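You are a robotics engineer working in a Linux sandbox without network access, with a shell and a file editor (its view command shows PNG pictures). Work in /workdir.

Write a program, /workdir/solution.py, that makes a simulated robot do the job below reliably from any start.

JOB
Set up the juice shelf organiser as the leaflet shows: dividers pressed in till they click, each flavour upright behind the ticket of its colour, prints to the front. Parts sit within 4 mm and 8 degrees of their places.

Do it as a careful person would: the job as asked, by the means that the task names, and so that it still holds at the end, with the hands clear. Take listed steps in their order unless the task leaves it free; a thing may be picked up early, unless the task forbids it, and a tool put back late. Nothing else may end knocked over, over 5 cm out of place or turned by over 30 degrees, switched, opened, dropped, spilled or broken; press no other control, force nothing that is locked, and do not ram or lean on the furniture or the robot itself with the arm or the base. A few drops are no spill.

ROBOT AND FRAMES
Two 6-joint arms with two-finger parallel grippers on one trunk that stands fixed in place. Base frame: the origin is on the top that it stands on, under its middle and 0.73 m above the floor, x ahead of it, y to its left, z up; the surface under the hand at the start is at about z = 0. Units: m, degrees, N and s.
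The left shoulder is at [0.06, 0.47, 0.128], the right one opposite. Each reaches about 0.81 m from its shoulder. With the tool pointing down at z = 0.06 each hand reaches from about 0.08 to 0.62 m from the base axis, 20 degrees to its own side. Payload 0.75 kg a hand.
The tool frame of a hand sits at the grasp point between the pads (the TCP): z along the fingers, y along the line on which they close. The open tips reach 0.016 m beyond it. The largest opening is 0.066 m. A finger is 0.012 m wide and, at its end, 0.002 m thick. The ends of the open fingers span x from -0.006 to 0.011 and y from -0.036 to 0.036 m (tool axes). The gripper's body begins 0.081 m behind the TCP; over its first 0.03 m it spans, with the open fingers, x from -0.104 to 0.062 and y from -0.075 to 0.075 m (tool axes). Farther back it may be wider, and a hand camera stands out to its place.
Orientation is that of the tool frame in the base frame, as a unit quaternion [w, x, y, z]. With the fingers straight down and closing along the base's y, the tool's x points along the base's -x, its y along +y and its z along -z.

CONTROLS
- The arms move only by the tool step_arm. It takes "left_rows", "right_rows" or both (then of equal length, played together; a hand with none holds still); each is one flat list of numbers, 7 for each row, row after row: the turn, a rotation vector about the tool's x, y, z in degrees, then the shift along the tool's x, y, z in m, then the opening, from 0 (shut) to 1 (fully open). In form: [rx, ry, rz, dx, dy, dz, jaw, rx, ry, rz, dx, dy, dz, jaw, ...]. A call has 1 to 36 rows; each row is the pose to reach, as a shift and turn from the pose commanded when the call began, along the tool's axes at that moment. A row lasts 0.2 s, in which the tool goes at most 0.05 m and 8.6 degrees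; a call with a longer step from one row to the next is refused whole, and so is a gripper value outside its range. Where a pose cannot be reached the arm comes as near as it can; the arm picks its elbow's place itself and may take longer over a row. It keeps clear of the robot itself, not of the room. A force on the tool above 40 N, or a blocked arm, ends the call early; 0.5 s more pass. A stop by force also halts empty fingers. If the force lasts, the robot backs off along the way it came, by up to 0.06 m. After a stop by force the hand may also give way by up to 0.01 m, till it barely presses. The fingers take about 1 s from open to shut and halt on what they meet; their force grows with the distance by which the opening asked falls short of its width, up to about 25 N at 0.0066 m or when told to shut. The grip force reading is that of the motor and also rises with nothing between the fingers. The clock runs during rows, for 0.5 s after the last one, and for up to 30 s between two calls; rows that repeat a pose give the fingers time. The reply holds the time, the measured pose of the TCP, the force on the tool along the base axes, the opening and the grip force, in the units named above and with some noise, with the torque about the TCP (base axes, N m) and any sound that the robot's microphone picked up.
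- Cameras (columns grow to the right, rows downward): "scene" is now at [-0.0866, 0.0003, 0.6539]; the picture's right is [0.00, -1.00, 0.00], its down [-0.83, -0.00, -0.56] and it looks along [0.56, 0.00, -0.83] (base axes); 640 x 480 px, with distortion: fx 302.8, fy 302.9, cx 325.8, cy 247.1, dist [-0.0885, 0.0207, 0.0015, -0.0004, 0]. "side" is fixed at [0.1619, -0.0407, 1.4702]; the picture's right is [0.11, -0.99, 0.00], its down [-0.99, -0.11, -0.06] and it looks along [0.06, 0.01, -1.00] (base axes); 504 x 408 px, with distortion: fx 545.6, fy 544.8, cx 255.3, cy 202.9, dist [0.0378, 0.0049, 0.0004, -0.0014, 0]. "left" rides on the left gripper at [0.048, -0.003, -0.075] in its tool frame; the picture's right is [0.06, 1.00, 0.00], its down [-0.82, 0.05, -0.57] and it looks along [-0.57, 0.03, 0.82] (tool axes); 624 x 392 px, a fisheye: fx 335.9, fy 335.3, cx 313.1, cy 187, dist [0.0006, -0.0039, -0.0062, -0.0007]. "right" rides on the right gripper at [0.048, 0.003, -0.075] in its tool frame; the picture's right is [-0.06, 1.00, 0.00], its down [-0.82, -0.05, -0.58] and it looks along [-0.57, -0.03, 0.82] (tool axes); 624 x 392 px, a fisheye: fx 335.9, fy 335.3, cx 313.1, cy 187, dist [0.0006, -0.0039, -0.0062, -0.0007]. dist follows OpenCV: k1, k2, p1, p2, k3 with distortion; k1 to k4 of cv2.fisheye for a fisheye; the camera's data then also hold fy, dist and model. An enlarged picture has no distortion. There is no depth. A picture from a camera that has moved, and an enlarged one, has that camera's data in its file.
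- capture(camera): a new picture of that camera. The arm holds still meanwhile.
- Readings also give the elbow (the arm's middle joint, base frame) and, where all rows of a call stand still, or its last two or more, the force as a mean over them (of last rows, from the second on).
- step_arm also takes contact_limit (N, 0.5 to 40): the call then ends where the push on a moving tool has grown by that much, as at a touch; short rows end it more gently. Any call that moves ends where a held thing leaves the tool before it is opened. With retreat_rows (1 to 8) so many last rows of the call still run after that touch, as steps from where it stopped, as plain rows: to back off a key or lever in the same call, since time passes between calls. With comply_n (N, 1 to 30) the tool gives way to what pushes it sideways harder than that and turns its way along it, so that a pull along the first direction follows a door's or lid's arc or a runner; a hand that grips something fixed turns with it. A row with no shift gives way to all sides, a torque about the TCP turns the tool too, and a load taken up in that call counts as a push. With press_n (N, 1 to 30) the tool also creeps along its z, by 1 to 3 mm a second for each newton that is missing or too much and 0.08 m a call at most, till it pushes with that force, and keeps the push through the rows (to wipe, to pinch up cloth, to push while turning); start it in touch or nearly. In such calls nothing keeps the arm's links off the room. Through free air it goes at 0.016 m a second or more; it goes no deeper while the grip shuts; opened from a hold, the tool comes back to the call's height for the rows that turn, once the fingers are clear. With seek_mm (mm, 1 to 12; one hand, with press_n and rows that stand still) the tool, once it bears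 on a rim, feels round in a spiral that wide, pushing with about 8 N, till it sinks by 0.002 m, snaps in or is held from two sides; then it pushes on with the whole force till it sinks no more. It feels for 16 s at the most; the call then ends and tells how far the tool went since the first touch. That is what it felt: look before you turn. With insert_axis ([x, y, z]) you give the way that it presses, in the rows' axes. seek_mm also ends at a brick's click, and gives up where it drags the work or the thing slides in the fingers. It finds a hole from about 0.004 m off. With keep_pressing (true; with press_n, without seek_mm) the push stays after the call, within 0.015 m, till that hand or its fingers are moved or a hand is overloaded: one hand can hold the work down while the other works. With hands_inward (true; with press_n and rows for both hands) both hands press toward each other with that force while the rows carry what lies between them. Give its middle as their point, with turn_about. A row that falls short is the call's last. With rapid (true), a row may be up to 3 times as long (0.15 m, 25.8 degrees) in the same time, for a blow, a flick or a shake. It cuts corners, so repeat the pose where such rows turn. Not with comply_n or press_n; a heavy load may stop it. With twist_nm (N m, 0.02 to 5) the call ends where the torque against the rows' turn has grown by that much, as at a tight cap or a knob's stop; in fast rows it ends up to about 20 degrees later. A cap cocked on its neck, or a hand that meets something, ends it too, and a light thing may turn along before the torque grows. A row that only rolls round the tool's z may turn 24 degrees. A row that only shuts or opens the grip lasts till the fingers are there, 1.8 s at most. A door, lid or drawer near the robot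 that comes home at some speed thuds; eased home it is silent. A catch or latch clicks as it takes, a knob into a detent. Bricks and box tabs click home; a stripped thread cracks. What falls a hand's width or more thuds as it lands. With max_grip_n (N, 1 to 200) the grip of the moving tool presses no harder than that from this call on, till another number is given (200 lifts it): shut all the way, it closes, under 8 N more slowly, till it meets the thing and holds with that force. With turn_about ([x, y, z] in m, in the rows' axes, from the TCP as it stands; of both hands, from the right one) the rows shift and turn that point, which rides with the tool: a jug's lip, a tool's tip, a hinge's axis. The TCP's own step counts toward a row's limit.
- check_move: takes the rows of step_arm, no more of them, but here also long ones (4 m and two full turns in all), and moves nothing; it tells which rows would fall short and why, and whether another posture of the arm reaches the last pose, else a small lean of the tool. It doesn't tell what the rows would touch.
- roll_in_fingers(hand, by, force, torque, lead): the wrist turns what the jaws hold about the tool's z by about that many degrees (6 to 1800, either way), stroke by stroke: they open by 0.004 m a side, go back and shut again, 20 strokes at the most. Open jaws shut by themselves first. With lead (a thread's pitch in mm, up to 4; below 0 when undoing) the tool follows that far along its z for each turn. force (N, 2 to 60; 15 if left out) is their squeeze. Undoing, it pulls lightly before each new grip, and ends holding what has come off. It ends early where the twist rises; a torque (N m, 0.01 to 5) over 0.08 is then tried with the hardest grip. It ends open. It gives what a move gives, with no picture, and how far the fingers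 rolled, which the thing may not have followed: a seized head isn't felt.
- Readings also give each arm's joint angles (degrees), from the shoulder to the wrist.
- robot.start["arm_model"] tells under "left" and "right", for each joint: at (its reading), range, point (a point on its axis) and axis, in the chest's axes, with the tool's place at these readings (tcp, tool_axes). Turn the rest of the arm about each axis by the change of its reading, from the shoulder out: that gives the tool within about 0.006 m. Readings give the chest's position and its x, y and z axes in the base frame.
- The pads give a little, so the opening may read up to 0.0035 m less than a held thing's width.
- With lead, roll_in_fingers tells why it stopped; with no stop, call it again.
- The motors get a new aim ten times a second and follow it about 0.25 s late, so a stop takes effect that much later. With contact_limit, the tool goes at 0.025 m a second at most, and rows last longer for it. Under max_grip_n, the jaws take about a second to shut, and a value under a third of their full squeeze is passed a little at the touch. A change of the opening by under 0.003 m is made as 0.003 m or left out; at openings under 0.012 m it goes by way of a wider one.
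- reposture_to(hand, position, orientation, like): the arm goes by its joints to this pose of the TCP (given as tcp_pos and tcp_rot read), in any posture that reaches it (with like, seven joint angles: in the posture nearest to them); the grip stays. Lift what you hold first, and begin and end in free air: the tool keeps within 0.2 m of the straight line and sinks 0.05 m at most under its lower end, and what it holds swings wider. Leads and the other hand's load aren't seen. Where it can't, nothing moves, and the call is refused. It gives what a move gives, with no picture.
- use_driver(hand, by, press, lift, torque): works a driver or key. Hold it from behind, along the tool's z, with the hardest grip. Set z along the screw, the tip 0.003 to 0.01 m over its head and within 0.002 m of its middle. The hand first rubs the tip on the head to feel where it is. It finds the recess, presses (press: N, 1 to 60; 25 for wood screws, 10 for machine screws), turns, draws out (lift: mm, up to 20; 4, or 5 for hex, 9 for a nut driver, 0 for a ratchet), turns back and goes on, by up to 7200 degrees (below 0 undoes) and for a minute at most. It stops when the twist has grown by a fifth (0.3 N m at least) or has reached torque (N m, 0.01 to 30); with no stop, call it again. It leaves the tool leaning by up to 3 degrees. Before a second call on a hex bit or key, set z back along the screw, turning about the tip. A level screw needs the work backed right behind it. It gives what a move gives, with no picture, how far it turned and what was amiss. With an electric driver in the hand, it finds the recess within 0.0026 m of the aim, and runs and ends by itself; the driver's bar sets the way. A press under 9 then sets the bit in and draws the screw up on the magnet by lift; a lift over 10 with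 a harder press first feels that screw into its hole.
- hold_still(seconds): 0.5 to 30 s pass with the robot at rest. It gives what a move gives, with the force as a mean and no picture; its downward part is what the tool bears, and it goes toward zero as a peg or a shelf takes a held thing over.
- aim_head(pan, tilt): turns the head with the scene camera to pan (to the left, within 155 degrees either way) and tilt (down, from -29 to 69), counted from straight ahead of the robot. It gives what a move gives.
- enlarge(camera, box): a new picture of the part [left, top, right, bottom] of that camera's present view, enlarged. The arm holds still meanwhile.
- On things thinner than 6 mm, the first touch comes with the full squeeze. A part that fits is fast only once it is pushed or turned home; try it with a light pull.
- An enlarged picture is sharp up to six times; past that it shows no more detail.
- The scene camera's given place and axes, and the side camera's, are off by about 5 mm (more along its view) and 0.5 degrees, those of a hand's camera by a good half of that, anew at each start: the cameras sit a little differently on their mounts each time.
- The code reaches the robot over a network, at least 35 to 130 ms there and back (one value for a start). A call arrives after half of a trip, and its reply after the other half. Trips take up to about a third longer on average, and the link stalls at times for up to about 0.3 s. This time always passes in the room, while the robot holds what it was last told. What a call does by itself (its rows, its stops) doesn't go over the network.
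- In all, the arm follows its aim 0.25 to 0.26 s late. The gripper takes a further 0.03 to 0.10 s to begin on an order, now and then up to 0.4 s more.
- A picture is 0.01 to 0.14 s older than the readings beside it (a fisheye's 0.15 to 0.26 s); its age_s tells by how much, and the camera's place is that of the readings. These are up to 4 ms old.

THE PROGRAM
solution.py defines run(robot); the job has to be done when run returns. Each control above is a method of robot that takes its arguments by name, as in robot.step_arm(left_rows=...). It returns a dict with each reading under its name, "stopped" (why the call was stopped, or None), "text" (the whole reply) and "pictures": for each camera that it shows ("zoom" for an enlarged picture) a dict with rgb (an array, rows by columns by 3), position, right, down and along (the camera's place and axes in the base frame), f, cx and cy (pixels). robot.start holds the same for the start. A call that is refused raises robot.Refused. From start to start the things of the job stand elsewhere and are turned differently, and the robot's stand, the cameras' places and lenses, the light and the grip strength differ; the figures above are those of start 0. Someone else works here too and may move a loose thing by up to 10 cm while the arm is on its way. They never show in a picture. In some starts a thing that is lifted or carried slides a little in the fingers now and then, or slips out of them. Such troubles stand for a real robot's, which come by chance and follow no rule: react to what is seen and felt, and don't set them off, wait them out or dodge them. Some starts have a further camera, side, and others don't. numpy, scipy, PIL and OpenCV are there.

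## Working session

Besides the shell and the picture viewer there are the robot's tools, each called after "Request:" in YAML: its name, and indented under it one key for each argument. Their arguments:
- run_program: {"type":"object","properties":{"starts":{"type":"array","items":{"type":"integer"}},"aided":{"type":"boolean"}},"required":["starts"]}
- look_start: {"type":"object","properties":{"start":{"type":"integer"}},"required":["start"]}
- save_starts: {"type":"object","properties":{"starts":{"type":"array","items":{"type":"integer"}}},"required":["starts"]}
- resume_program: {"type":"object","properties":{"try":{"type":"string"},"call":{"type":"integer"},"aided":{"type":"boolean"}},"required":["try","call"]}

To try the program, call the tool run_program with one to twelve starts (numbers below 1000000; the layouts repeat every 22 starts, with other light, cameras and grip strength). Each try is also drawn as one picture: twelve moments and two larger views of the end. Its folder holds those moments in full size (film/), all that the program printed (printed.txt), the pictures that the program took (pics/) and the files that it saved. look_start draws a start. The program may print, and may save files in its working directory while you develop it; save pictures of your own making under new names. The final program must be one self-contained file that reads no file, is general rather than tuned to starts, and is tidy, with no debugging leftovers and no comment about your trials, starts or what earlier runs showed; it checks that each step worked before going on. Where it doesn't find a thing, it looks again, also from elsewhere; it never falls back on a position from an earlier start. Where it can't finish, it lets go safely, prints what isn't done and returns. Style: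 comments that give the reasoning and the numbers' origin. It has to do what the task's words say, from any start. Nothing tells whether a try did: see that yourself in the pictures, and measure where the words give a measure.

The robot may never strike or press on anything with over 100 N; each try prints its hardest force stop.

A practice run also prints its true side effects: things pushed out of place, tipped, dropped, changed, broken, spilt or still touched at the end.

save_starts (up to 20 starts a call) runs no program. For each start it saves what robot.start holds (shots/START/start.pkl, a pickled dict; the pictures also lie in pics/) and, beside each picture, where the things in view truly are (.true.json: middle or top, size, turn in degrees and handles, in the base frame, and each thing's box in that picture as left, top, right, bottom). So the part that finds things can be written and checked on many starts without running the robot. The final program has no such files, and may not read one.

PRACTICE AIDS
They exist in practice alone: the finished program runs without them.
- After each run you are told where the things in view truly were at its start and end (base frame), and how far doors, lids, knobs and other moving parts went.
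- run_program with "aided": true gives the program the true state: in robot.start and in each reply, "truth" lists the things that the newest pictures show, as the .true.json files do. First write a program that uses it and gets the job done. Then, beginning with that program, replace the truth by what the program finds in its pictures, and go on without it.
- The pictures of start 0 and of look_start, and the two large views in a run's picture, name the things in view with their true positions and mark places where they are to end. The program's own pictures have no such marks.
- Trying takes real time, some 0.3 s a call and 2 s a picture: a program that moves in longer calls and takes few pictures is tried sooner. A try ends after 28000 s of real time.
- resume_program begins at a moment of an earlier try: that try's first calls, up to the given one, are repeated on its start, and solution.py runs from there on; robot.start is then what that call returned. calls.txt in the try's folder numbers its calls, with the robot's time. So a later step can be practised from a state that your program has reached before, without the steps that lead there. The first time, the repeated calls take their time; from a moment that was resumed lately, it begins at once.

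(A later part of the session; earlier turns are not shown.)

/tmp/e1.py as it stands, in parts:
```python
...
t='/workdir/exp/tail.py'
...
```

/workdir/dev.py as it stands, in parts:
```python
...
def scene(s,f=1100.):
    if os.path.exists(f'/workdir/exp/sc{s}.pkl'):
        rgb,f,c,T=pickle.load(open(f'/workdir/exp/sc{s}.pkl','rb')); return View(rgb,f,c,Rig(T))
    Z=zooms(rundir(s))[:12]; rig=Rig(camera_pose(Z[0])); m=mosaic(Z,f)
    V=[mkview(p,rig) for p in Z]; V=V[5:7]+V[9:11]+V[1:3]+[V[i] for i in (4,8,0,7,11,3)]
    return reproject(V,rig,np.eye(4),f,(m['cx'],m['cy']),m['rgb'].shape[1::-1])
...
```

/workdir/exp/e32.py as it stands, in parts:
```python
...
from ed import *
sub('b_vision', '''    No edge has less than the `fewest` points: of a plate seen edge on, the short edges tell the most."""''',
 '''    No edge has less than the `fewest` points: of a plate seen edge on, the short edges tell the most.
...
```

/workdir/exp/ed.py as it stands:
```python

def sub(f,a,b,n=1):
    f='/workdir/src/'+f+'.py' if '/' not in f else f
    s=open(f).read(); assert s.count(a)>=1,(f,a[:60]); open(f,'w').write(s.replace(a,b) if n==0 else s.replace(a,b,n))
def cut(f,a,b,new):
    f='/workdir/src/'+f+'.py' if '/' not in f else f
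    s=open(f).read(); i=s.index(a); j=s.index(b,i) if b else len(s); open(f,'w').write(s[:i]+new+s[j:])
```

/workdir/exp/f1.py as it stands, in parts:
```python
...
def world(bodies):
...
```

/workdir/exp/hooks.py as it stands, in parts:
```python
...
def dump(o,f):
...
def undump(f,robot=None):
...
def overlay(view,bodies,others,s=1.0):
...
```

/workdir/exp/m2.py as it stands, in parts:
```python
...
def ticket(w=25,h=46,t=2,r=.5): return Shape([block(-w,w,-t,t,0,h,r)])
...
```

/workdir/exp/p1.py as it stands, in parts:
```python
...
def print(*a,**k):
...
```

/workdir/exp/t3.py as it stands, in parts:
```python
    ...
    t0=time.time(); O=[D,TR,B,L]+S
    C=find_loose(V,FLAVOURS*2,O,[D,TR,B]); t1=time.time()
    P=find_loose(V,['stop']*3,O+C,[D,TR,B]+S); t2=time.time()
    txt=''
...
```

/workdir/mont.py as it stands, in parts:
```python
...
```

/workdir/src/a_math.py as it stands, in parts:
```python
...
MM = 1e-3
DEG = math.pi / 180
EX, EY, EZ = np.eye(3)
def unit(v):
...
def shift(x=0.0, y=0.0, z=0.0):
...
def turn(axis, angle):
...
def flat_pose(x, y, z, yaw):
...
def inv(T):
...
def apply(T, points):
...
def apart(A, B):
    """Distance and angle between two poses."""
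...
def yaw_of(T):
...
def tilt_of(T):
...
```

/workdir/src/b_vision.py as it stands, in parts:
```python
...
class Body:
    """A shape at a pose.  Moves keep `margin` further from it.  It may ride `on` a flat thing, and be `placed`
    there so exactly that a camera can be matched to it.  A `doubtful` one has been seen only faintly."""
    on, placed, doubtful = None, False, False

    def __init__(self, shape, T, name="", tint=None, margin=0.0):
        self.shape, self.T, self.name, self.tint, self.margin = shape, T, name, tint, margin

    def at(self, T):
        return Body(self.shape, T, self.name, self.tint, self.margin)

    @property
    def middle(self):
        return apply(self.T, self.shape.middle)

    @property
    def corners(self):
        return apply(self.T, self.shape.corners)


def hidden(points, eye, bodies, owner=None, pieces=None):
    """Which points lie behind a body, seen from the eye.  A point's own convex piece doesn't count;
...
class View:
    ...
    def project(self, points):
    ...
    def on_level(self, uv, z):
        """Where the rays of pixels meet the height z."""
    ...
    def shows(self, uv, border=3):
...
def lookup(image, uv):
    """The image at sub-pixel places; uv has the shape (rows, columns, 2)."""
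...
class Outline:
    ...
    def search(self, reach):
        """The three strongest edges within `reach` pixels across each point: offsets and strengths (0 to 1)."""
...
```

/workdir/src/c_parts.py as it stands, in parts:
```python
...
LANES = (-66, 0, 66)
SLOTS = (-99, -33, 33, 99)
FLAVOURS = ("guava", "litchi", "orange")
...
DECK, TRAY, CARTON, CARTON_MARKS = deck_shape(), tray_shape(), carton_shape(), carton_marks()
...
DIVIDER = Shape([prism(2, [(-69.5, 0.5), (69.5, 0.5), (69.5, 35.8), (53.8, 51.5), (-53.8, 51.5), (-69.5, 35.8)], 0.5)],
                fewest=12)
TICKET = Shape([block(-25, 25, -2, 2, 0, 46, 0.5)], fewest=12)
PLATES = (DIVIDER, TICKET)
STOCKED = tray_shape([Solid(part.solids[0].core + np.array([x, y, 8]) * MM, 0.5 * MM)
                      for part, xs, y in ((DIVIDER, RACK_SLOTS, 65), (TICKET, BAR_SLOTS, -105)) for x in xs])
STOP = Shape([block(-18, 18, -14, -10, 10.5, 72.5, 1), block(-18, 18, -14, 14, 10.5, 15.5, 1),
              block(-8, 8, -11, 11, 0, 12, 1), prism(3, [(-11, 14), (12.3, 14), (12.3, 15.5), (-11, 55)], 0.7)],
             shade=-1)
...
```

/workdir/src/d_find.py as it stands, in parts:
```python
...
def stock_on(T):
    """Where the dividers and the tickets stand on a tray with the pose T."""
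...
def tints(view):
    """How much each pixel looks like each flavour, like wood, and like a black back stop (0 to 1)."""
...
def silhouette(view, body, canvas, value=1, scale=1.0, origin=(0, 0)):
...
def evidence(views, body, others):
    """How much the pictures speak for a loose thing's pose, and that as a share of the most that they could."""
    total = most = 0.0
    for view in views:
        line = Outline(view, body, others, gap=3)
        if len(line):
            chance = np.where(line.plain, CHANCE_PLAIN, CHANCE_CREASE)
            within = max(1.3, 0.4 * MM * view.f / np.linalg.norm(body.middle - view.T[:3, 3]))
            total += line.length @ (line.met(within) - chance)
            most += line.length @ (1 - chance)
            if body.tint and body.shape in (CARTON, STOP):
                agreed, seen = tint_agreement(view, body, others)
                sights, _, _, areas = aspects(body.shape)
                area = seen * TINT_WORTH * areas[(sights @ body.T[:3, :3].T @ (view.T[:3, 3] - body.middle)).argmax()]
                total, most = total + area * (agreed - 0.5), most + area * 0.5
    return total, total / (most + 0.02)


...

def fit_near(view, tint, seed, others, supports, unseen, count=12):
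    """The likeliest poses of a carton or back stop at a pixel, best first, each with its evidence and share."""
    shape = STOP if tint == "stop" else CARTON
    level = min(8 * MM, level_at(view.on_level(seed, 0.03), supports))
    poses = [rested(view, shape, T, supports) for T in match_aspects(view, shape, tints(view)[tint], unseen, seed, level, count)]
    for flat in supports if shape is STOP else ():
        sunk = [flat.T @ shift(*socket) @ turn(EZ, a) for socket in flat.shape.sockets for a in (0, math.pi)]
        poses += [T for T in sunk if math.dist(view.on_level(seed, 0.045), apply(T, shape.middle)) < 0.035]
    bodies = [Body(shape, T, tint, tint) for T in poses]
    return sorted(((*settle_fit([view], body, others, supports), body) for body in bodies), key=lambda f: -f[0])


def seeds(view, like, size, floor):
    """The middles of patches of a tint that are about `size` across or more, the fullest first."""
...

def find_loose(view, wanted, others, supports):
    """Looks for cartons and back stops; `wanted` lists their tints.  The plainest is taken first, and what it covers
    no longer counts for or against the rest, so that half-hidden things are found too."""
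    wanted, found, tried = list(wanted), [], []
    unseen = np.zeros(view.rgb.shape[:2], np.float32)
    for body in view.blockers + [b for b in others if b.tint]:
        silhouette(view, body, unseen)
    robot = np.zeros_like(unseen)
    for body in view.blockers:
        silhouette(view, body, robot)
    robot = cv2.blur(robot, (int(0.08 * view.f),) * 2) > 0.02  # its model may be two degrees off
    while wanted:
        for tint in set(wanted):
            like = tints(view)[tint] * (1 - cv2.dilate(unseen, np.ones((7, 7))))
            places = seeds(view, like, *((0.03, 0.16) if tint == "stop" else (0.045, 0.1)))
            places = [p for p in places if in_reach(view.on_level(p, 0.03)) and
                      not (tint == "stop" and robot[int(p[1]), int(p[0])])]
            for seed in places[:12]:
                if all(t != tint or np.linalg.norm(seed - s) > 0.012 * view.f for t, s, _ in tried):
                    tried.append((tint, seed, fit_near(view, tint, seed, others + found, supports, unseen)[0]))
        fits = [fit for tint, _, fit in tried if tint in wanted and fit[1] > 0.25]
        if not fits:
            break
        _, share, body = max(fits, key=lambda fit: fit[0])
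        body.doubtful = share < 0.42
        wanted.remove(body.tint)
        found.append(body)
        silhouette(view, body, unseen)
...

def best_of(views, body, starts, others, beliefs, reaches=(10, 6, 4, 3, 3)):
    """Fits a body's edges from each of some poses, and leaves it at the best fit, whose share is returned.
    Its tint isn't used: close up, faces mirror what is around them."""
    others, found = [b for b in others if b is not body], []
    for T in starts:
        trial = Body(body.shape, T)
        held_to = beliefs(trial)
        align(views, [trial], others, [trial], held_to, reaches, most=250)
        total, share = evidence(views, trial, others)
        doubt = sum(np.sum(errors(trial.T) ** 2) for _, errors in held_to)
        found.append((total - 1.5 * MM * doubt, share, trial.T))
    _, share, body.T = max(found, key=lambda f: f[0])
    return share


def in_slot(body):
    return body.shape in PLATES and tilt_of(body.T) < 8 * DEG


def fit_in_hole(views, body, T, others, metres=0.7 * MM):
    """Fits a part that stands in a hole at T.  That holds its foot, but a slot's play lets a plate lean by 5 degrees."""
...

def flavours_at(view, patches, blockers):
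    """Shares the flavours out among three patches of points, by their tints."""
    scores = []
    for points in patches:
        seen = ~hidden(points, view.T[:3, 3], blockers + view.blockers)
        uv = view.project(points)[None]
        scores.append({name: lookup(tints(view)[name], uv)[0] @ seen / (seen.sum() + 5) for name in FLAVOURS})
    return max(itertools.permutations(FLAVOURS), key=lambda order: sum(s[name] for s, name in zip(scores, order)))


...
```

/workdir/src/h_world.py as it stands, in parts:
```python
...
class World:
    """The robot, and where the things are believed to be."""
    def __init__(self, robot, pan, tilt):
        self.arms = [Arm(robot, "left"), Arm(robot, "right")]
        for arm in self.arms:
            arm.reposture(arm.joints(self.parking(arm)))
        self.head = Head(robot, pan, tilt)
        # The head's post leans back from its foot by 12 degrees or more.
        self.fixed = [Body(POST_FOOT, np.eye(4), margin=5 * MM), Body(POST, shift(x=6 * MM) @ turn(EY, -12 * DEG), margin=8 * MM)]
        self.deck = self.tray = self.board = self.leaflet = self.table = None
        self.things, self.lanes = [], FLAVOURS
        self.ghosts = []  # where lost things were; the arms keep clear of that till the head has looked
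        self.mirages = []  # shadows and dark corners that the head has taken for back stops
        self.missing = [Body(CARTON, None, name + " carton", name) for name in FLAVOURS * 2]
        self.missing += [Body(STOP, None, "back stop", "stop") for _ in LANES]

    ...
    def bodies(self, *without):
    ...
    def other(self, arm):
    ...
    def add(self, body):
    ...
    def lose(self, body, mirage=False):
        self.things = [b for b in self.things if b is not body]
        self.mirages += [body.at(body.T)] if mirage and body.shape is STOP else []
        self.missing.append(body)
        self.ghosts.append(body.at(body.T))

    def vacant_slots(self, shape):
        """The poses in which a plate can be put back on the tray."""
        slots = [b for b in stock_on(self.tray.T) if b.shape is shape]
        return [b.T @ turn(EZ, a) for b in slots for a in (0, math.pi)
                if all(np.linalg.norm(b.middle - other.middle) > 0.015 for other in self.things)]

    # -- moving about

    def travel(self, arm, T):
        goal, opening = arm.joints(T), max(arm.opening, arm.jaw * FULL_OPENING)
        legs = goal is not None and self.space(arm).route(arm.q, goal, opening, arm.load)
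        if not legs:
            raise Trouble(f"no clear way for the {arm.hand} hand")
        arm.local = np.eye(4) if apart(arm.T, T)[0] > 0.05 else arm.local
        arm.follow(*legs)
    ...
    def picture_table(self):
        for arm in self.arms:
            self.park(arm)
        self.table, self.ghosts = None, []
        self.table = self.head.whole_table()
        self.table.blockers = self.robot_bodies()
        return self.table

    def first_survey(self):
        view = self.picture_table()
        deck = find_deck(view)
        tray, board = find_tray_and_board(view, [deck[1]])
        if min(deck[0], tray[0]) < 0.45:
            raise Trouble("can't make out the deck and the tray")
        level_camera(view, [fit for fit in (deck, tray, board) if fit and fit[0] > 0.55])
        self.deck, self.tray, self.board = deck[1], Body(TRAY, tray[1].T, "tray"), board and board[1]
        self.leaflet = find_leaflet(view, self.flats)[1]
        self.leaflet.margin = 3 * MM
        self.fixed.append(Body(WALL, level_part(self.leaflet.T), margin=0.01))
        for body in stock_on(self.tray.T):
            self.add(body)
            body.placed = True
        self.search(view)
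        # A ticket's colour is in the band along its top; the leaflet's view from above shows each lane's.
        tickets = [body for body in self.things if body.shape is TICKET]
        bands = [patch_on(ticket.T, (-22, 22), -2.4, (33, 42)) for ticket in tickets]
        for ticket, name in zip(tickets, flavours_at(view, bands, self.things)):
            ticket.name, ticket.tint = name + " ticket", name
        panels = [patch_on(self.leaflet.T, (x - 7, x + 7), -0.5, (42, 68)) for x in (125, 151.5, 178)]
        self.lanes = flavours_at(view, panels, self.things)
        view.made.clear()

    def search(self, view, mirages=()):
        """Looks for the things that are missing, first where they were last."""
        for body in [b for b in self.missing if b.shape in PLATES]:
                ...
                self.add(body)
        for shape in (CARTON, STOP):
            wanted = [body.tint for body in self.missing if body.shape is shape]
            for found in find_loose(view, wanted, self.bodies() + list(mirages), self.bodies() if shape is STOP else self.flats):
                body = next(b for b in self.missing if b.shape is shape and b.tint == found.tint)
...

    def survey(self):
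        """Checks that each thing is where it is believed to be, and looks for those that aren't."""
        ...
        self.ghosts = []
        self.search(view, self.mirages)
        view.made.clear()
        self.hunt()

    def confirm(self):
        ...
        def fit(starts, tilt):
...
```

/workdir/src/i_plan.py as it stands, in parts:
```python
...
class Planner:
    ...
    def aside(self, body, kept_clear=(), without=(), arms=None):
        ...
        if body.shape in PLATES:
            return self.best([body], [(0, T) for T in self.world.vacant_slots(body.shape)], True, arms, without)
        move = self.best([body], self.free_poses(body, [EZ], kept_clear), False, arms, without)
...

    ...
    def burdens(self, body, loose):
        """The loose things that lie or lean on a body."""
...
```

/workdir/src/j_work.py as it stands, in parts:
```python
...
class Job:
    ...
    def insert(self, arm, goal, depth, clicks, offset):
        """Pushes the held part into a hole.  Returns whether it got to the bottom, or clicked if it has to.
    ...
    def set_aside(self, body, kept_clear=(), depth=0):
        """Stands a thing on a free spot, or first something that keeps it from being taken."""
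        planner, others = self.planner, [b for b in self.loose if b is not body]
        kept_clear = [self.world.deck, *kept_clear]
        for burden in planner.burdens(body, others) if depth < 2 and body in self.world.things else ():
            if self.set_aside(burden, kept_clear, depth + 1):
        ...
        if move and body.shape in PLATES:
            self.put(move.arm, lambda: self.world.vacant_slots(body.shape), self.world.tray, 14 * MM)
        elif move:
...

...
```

View /workdir/v/m.jpg

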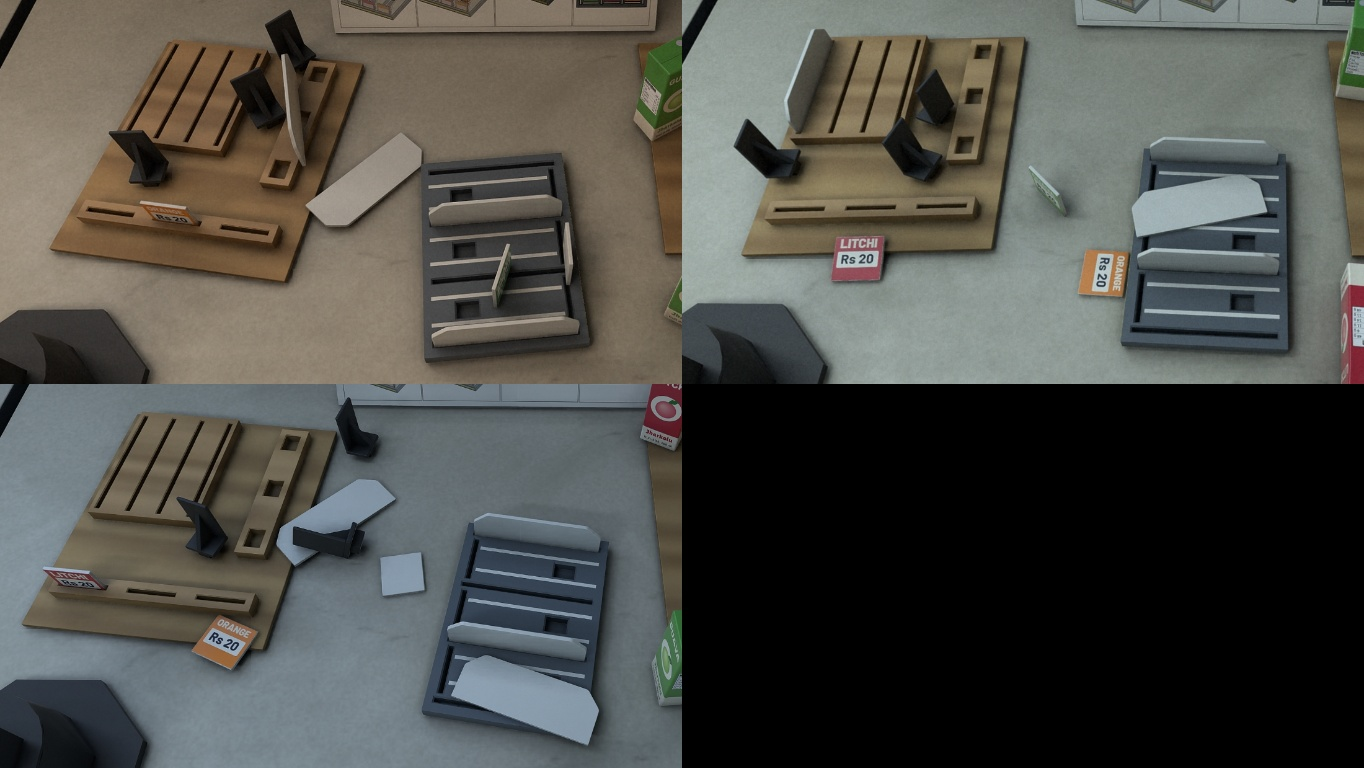

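```bash
cd /workdir && cat > exp/e33.py <<'E'
import sys; sys.path.insert(0,'/workdir/exp')
from ed import *
sub('b_vision', '''    there so exactly that a camera can be matched to it.  A `doubtful` one has been seen only faintly."""
    on, placed, doubtful = None, False, False''', '''    there so exactly that a camera can be matched to it.  A `doubtful` one has been seen only faintly.
    A plate may have `fallen`, and then a ticket is `unread` till its print has shown which way up it is."""
    on, placed, doubtful, fallen, unread = None, False, False, False, False''')
sub('c_parts', '''PLATES = (DIVIDER, TICKET)
''', '''# Points on a ticket's front, and how much of its colour each has: none in the price's panel, half among the name's letters.
TICKET_PRINT = np.array([(x * MM, -2 * MM, z * MM, rich) for x in range(-18, 19, 3)
                         for z, rich in ((4, 1), (7, 1), (10, 1), (16, 0), (21, 0), (26, 0), (30.5, 1), (36, 0.5), (39, 0.5))])
PLATES = (DIVIDER, TICKET)
''')
sub('d_find', "            if body.tint and body.shape in (CARTON, STOP):", "            if body.tint == \"new\" or body.tint and body.shape is not TICKET:")
sub('d_find', '''def fit_near(view, tint, seed, others, supports, unseen, count=12):
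    """The likeliest poses of a carton or back stop at a pixel, best first, each with its evidence and share."""
    shape = STOP if tint == "stop" else CARTON
''', '''def fit_near(view, shape, tint, seed, others, supports, unseen, count=12):
    """The likeliest poses of a loose thing at a pixel, best first, each with its evidence and share."""
''')
sub('d_find', "def find_loose(view, wanted, others, supports):\n    \"\"\"Looks for cartons and back stops;", "def covered(view, bodies):\n    canvas = np.zeros(view.rgb.shape[:2], np.float32)\n    for body in bodies:\n        silhouette(view, body, canvas)\n    return canvas\n\n\ndef find_loose(view, shape, wanted, others, supports):\n    \"\"\"Looks for cartons or back stops;")
sub('d_find', '''    unseen = np.zeros(view.rgb.shape[:2], np.float32)
    for body in view.blockers + [b for b in others if b.tint]:
        silhouette(view, body, unseen)
    robot = np.zeros_like(unseen)
    for body in view.blockers:
        silhouette(view, body, robot)
    robot = cv2.blur(robot, (int(0.08 * view.f),) * 2) > 0.02''', '''    unseen = covered(view, view.blockers + [b for b in others if b.tint])
    robot = cv2.blur(covered(view, view.blockers), (int(0.08 * view.f),) * 2) > 0.02''')
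sub('d_find', "fit_near(view, tint, seed, others + found,", "fit_near(view, shape, tint, seed, others + found,")
sub('d_find', '''def best_of(views, body, starts''', '''def find_fallen(view, before, plate, others):
    """The likeliest poses of a plate that has fallen from its pose, as a list of one or none.  It is much the colour
    of the top, so it is told by what is new since an earlier picture from the same place."""
    ratio = np.subtract(*(np.log(cv2.GaussianBlur(rgb.astype(np.float32), (0, 0), 1.2) + 5) for rgb in (view.rgb, before)))
    # The light and the exposure change smoothly from place to place; a plate changes it by a fifth or more.
    ratio -= cv2.resize(cv2.medianBlur(np.ascontiguousarray(ratio[::48, ::48]), 5), ratio.shape[1::-1])
    known = cv2.dilate(covered(view, [b for b in others if b.shape.size < 0.1]), np.ones((5, 5)))
    like = tints(view)["new"] = np.clip(np.abs(ratio).max(2) / 0.08 - 1, 0, 1) * (1 - known)
    unseen = covered(view, view.blockers + [b for b in others if b.shape in (CARTON, STOP)])
    places = [(math.dist(view.on_level(seed, 0.02)[:2], plate.middle[:2]), *seed)
              for size in (0.6, 1.2) for seed in seeds(view, like, size * plate.shape.size, 0.04)]
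    fits = [fit_near(view, plate.shape, "new", np.array(seed), others, others, unseen, 16)[0]
            for distance, *seed in sorted(places)[:8] if distance < 0.2]
    return [body.T for _, share, body in sorted(fits, key=lambda fit: -fit[0])[:1] if share > 0.3]


def best_of(views, body, starts''')
sub('d_find', "    return body.shape in PLATES and tilt_of(body.T) < 8 * DEG", "    return body.shape in PLATES and tilt_of(body.T) < 8 * DEG and not body.fallen")
sub('d_find', '''def flavours_at(view''', '''def read_ticket(view, ticket, others):
    """A ticket is nearly square, and blank on its back.  Turns its pose to agree with the face that a picture shows."""
    eye, middle, fits = view.T[:3, 3], shift(*TICKET.middle), []
    facing = ticket.T[:3, 1] @ unit(ticket.middle - eye)
    front = ticket.T @ turn(EZ, 0 if facing > 0 else math.pi)
    for quarters in range(4):
        T = front @ middle @ turn(EY, quarters * math.pi / 2) @ inv(middle)
        points = apply(T, TICKET_PRINT[:, :3])
        uv = view.project(points)
        seen = view.shows(uv) & ~hidden(points, eye, [b for b in others if b is not ticket] + view.blockers)
        if abs(facing) < 0.3 or seen.mean() < 0.5:
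            return
        colours = lookup(view.rgb, uv[None])[0][seen] + 10
        fits.append((np.polyfit(TICKET_PRINT[seen, 3], 1 - colours.min(1) / colours.max(1), 1)[0], T))
    contrast, T = max(fits, key=lambda fit: fit[0])
    ticket.unread = contrast < 0.15  # it is 0.35 or more for the print
    ticket.T = front @ turn(EZ, math.pi) if ticket.unread else T


def flavours_at(view''')
sub('h_world', '''            unseen = np.zeros(view.rgb.shape[:2], np.float32)
            for blocker in view.blockers + [b for b in others if b.tint]:
                silhouette(view, blocker, unseen)
            fits = fit_near(view, "stop",''', '''            unseen = covered(view, view.blockers + [b for b in others if b.tint])
            fits = fit_near(view, STOP, "stop",''')
sub('h_world', "find_loose(view, wanted, self.bodies()", "find_loose(view, shape, wanted, self.bodies()")
cut('h_world', '''        """Looks for the things that are missing, first where they were last."""''', "        for shape in (CARTON, STOP):", '''        """Looks for the things that are missing."""
        for body in [b for b in self.missing if b.shape in PLATES]:
            self.search_plate(view, body, self.bodies() + list(mirages))
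''')
sub('h_world', '''    def survey(self):''', '''    def search_plate(self, view, body, others):
        """Looks for a divider or ticket near where it was last: in the slots, and lying or standing about."""
        trials = []
        for T in self.vacant_slots(body.shape, self.tray, others) + self.vacant_slots(body.shape, self.deck, others):
            if math.dist(T[:2, 3], body.T[:2, 3]) < 0.05 and apart(T, body.T)[1] < 90 * DEG:
                trials.append(Body(body.shape, T))
                fit_in_hole([view], trials[-1], T, others, 1.5 * MM)
        for T in find_fallen(view, self.before, body, others) if view is self.table else ():
            trials.append(Body(body.shape, T))
            trials[-1].fallen = True
        fits = [(*evidence([view], trial, others), trial) for trial in trials]
        fits = [fit for fit in fits if fit[1] > (0.15 if fit[2].fallen else 0.35)]
        if fits:
            trial = max(fits, key=lambda fit: fit[0])[2]
            body.T, body.fallen = trial.T, trial.fallen
            self.missing.remove(body)
            self.add(body)
            if body.shape is TICKET and body.fallen:
                body.unread = True
                read_ticket(view, body, others)

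    def survey(self):''')
cut('h_world', "    def vacant_slots(self, shape):", "    # -- moving about", '''    def vacant_slots(self, shape, flat, others):
        """The poses in which a plate can stand in the tray or the deck."""
        if flat is self.tray:
            slots = [b.T for b in stock_on(flat.T) if b.shape is shape]
        else:
            slots = [flat.T @ shift(x * MM, -66 * MM * (shape is TICKET), 4 * MM) for x in (LANES if shape is TICKET else SLOTS)]
        return [T @ turn(EZ, a) for T in slots for a in (0, math.pi)
                if all(math.dist(apply(T, shape.middle), other.middle) > 0.015 for other in others if other.shape is shape)]

''')
sub('i_plan', "self.world.vacant_slots(body.shape)]", "self.world.vacant_slots(body.shape, self.world.tray, self.world.things)]")
sub('j_work', "lambda: self.world.vacant_slots(body.shape), self.world.tray", "lambda: world.vacant_slots(body.shape, world.tray, world.things), world.tray")
sub('j_work', "        planner, others = self.planner, [b for b in self.loose if b is not body]\n        kept_clear = [self.world.deck, *kept_clear]\n        for burden in planner.burdens(body, others) if depth < 2 and body in self.world.things else ():",
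 "        world, planner, others = self.world, self.planner, [b for b in self.loose if b is not body]\n        kept_clear = [world.deck, *kept_clear]\n        for burden in planner.burdens(body, others) if depth < 2 and body in world.things else ():")
sub('h_world', "        self.deck = self.tray = self.board = self.leaflet = self.table = None\n", "        self.deck = self.tray = self.board = self.leaflet = None\n        self.table = self.before = None  # the head's last view of it all, and its last picture with no plate missing\n")
sub('h_world', '''        self.table, self.ghosts = None, []
''', '''        if self.table and not self.plates_missing:
            self.before = self.table.rgb
        self.table, self.ghosts = None, []
''')
sub('h_world', "if mirage and body.shape is STOP else []", "if mirage and body.shape is not CARTON else []")
sub('h_world', "that the head has taken for back stops", "that the head has taken for things")
E
python3 exp/e33.py && python3 - <<'E'
import sys; sys.path.insert(0,'/workdir/exp')
from ed import *
sub('h_world', '''        if self.table and not self.plates_missing:
            self.before = self.table.rgb
''', '')
sub('h_world', '''        self.lanes = flavours_at(view, panels, self.things)
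''', '''        self.lanes, self.before = flavours_at(view, panels, self.things), view.rgb
''')
sub('h_world', '''        self.search(view, self.mirages)
''', '''        self.search(view, self.mirages)
        if not any(body.shape in PLATES and (body.fallen or body in self.missing) for body in self.things + self.missing):
            self.before = view.rgb
''')
sub('h_world', "its last picture with no plate missing", "its last picture with no plate astray")
sub('/workdir/exp/t3.py', "find_loose(V,FLAVOURS*2", "find_loose(V,CARTON,FLAVOURS*2"); sub('/workdir/exp/t3.py', "find_loose(V,['stop']*3", "find_loose(V,STOP,['stop']*3")
E
cat > exp/k4.py <<'E'
from dev import *
ims=[]
for s in map(int,sys.argv[1:]):
    ref,_=undump(f'runs/030_start{s}/dbg/ref.pkl',None); found=[]
    for k in (1,3,7,8,9):
        v,B,b,tr=undump(f'runs/030_start{s}/dbg/drop{k}.pkl',None)
        W=World.__new__(World); W.deck,W.tray,W.board,W.leaflet=B[:4]; W.things=B[4:]+found; W.missing=[b]; W.table=v; W.before=ref.rgb
        t0=time.time(); W.search_plate(v,b,W.bodies())
        d=[t for t in tr if t['name']=='lane deck'][0]; X=flat_pose(*d['centre'][:2],0,d['yaw']*DEG)@inv(W.deck.T)
        if W.missing: print(s,k,'NOT FOUND'); continue
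        found.append(b); c=apply(X,b.middle); t=min((t for t in tr if b.name.split()[0] in t['name']),key=lambda t:np.linalg.norm(c-t['centre']))
        print(s,k,b.name,'err',((c-t['centre'])/MM).round(),'tilt %.0f/%s'%(tilt_of(b.T)/DEG,t['tilt']),'yaw %.0f/%s'%(yaw_of(X@b.T)/DEG,t['yaw']),'fallen',b.fallen,'unread',b.unread,'edge %.2f'%evidence([v],Body(b.shape,b.T),W.bodies(b))[1],'%.0fs'%(time.time()-t0),flush=True)
        dump((W.bodies(),b),f'exp/fallen{s}_{k}.pkl')
    cv2.imwrite(f'v/f{s}.jpg',cv2.resize(overlay(v,found,W.bodies())[380:1000,250:1350],None,fx=.62,fy=.62))
E
(./py exp/k4.py 2 17 > v/a.txt 2>&1 & ./py exp/k4.py 16 > v/b.txt 2>&1; wait); cat v/a.txt v/b.txt | cut -c1-170;  python3 mont.py v/m.jpg 2 1 v/f2.jpg v/f17.jpg v/f16.jpg
```

```text
2 1 divider err [-4. -3.  5.] tilt 99/93 yaw -103/92.0 fallen True unread False edge 0.51 2s
2 3 divider err [107. 226.  32.] tilt 120/93 yaw 85/92.0 fallen True unread False edge 0.49 4s
2 7 guava ticket err [ 36. -33.   2.] tilt 175/0 yaw -88/-16.0 fallen True unread True edge 0.71 5s
2 8 litchi ticket err [-0. -1. -0.] tilt 90/90 yaw 66/-87.0 fallen True unread True edge 0.80 5s
2 9 orange ticket err [-10. -10.  15.] tilt 175/1 yaw 80/-99.0 fallen True unread False edge 0.66 5s
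17 1 divider err [ 1. -0.  0.] tilt 89/90 yaw -10/-30.0 fallen True unread False edge 0.61 3s
17 3 divider err [-3.  2. -1.] tilt 0/0 yaw -88/-88.0 fallen False unread False edge 0.78 2s
17 7 guava ticket err [-2.  0. -0.] tilt 180/0 yaw -135/-135.0 fallen True unread True edge 0.77 4s
17 8 litchi ticket err [-3. -0.  1.] tilt 72/74 yaw -89/-88.0 fallen True unread False edge 0.61 4s
17 9 orange ticket err [-4. -2.  3.] tilt 94/90 yaw 177/177.0 fallen True unread False edge 0.63 4s
16 1 divider err [ 1. -0.  1.] tilt 89/86 yaw -62/-96.0 fallen True unread False edge 0.47 3s
16 3 divider err [ 0. -1.  1.] tilt 92/90 yaw 167/46.0 fallen True unread False edge 0.61 4s
16 7 guava ticket err [-1. -0.  1.] tilt 90/90 yaw 10/-170.0 fallen True unread True edge 0.60 5s
16 8 litchi ticket err [ -8. -12.  15.] tilt 177/1 yaw -97/-96.0 fallen True unread True edge 0.63 5s
16 9 orange ticket err [ 1. -0.  1.] tilt 92/90 yaw -113/-113.0 fallen True unread False edge 0.59 5s
```

View /workdir/v/m.jpg

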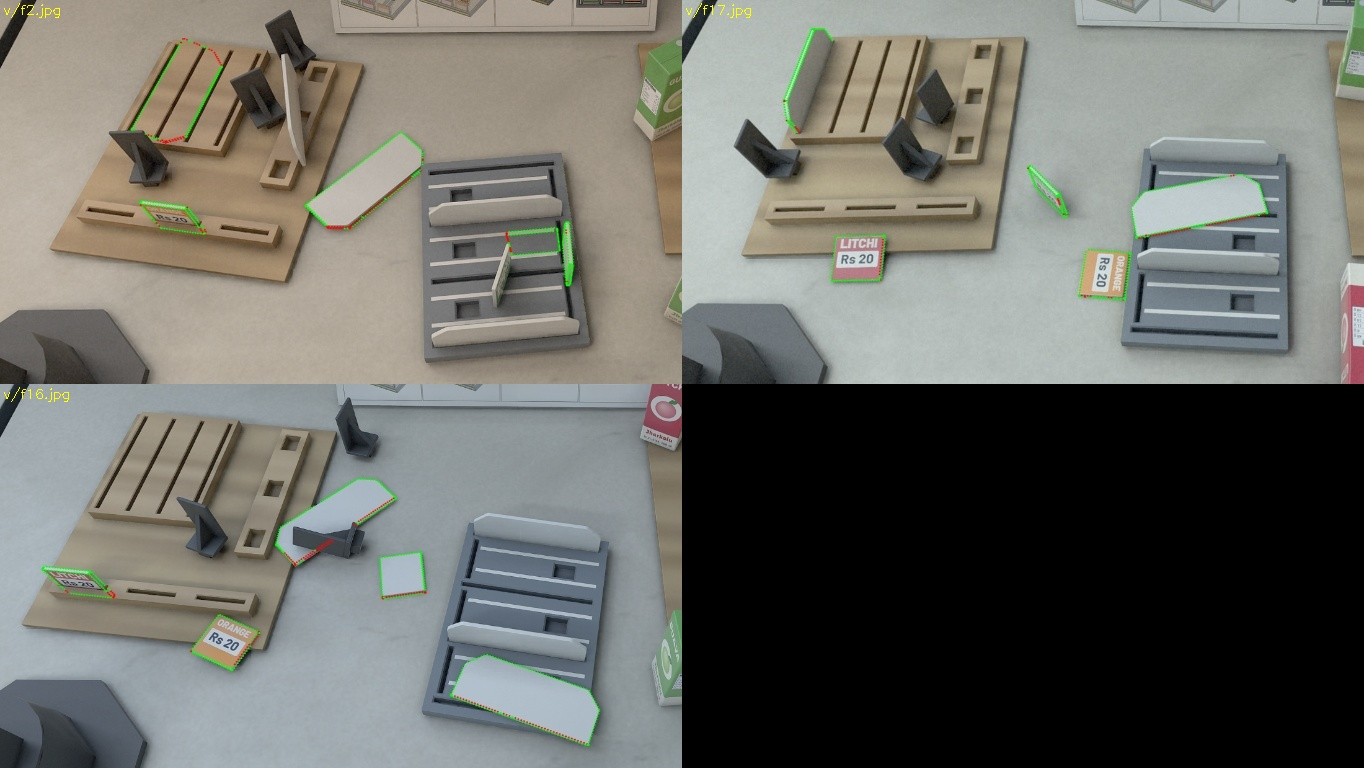

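```bash
cd /workdir && wc -l src/*.py && cat mk && ls runs | tail -8
```

```text
    95 src/a_math.py
   400 src/b_vision.py
   121 src/c_parts.py
   586 src/d_find.py
    58 src/e_clear.py
   292 src/f_arm.py
    96 src/g_route.py
   472 src/h_world.py
   297 src/i_plan.py
   438 src/j_work.py
  2855 total
#!/bin/sh
# ./mk [LIMIT_S] [RESUME_SNAPSHOT] [STOP_AT] : dev build with logging
cd /workdir; cat src/*.py exp/hooks.py > solution.py
echo "LIMIT=${1:-9000}; RESUME='${2:+/workdir/}$2'; STOP_AT='$3'" >> solution.py; cat exp/tail.py >> solution.py
./py -c "compile(open('solution.py').read(),'s','exec')"
028_start33
029_start34
029_start35
029_start36
029_start37
030_start16
030_start17
030_start2
```

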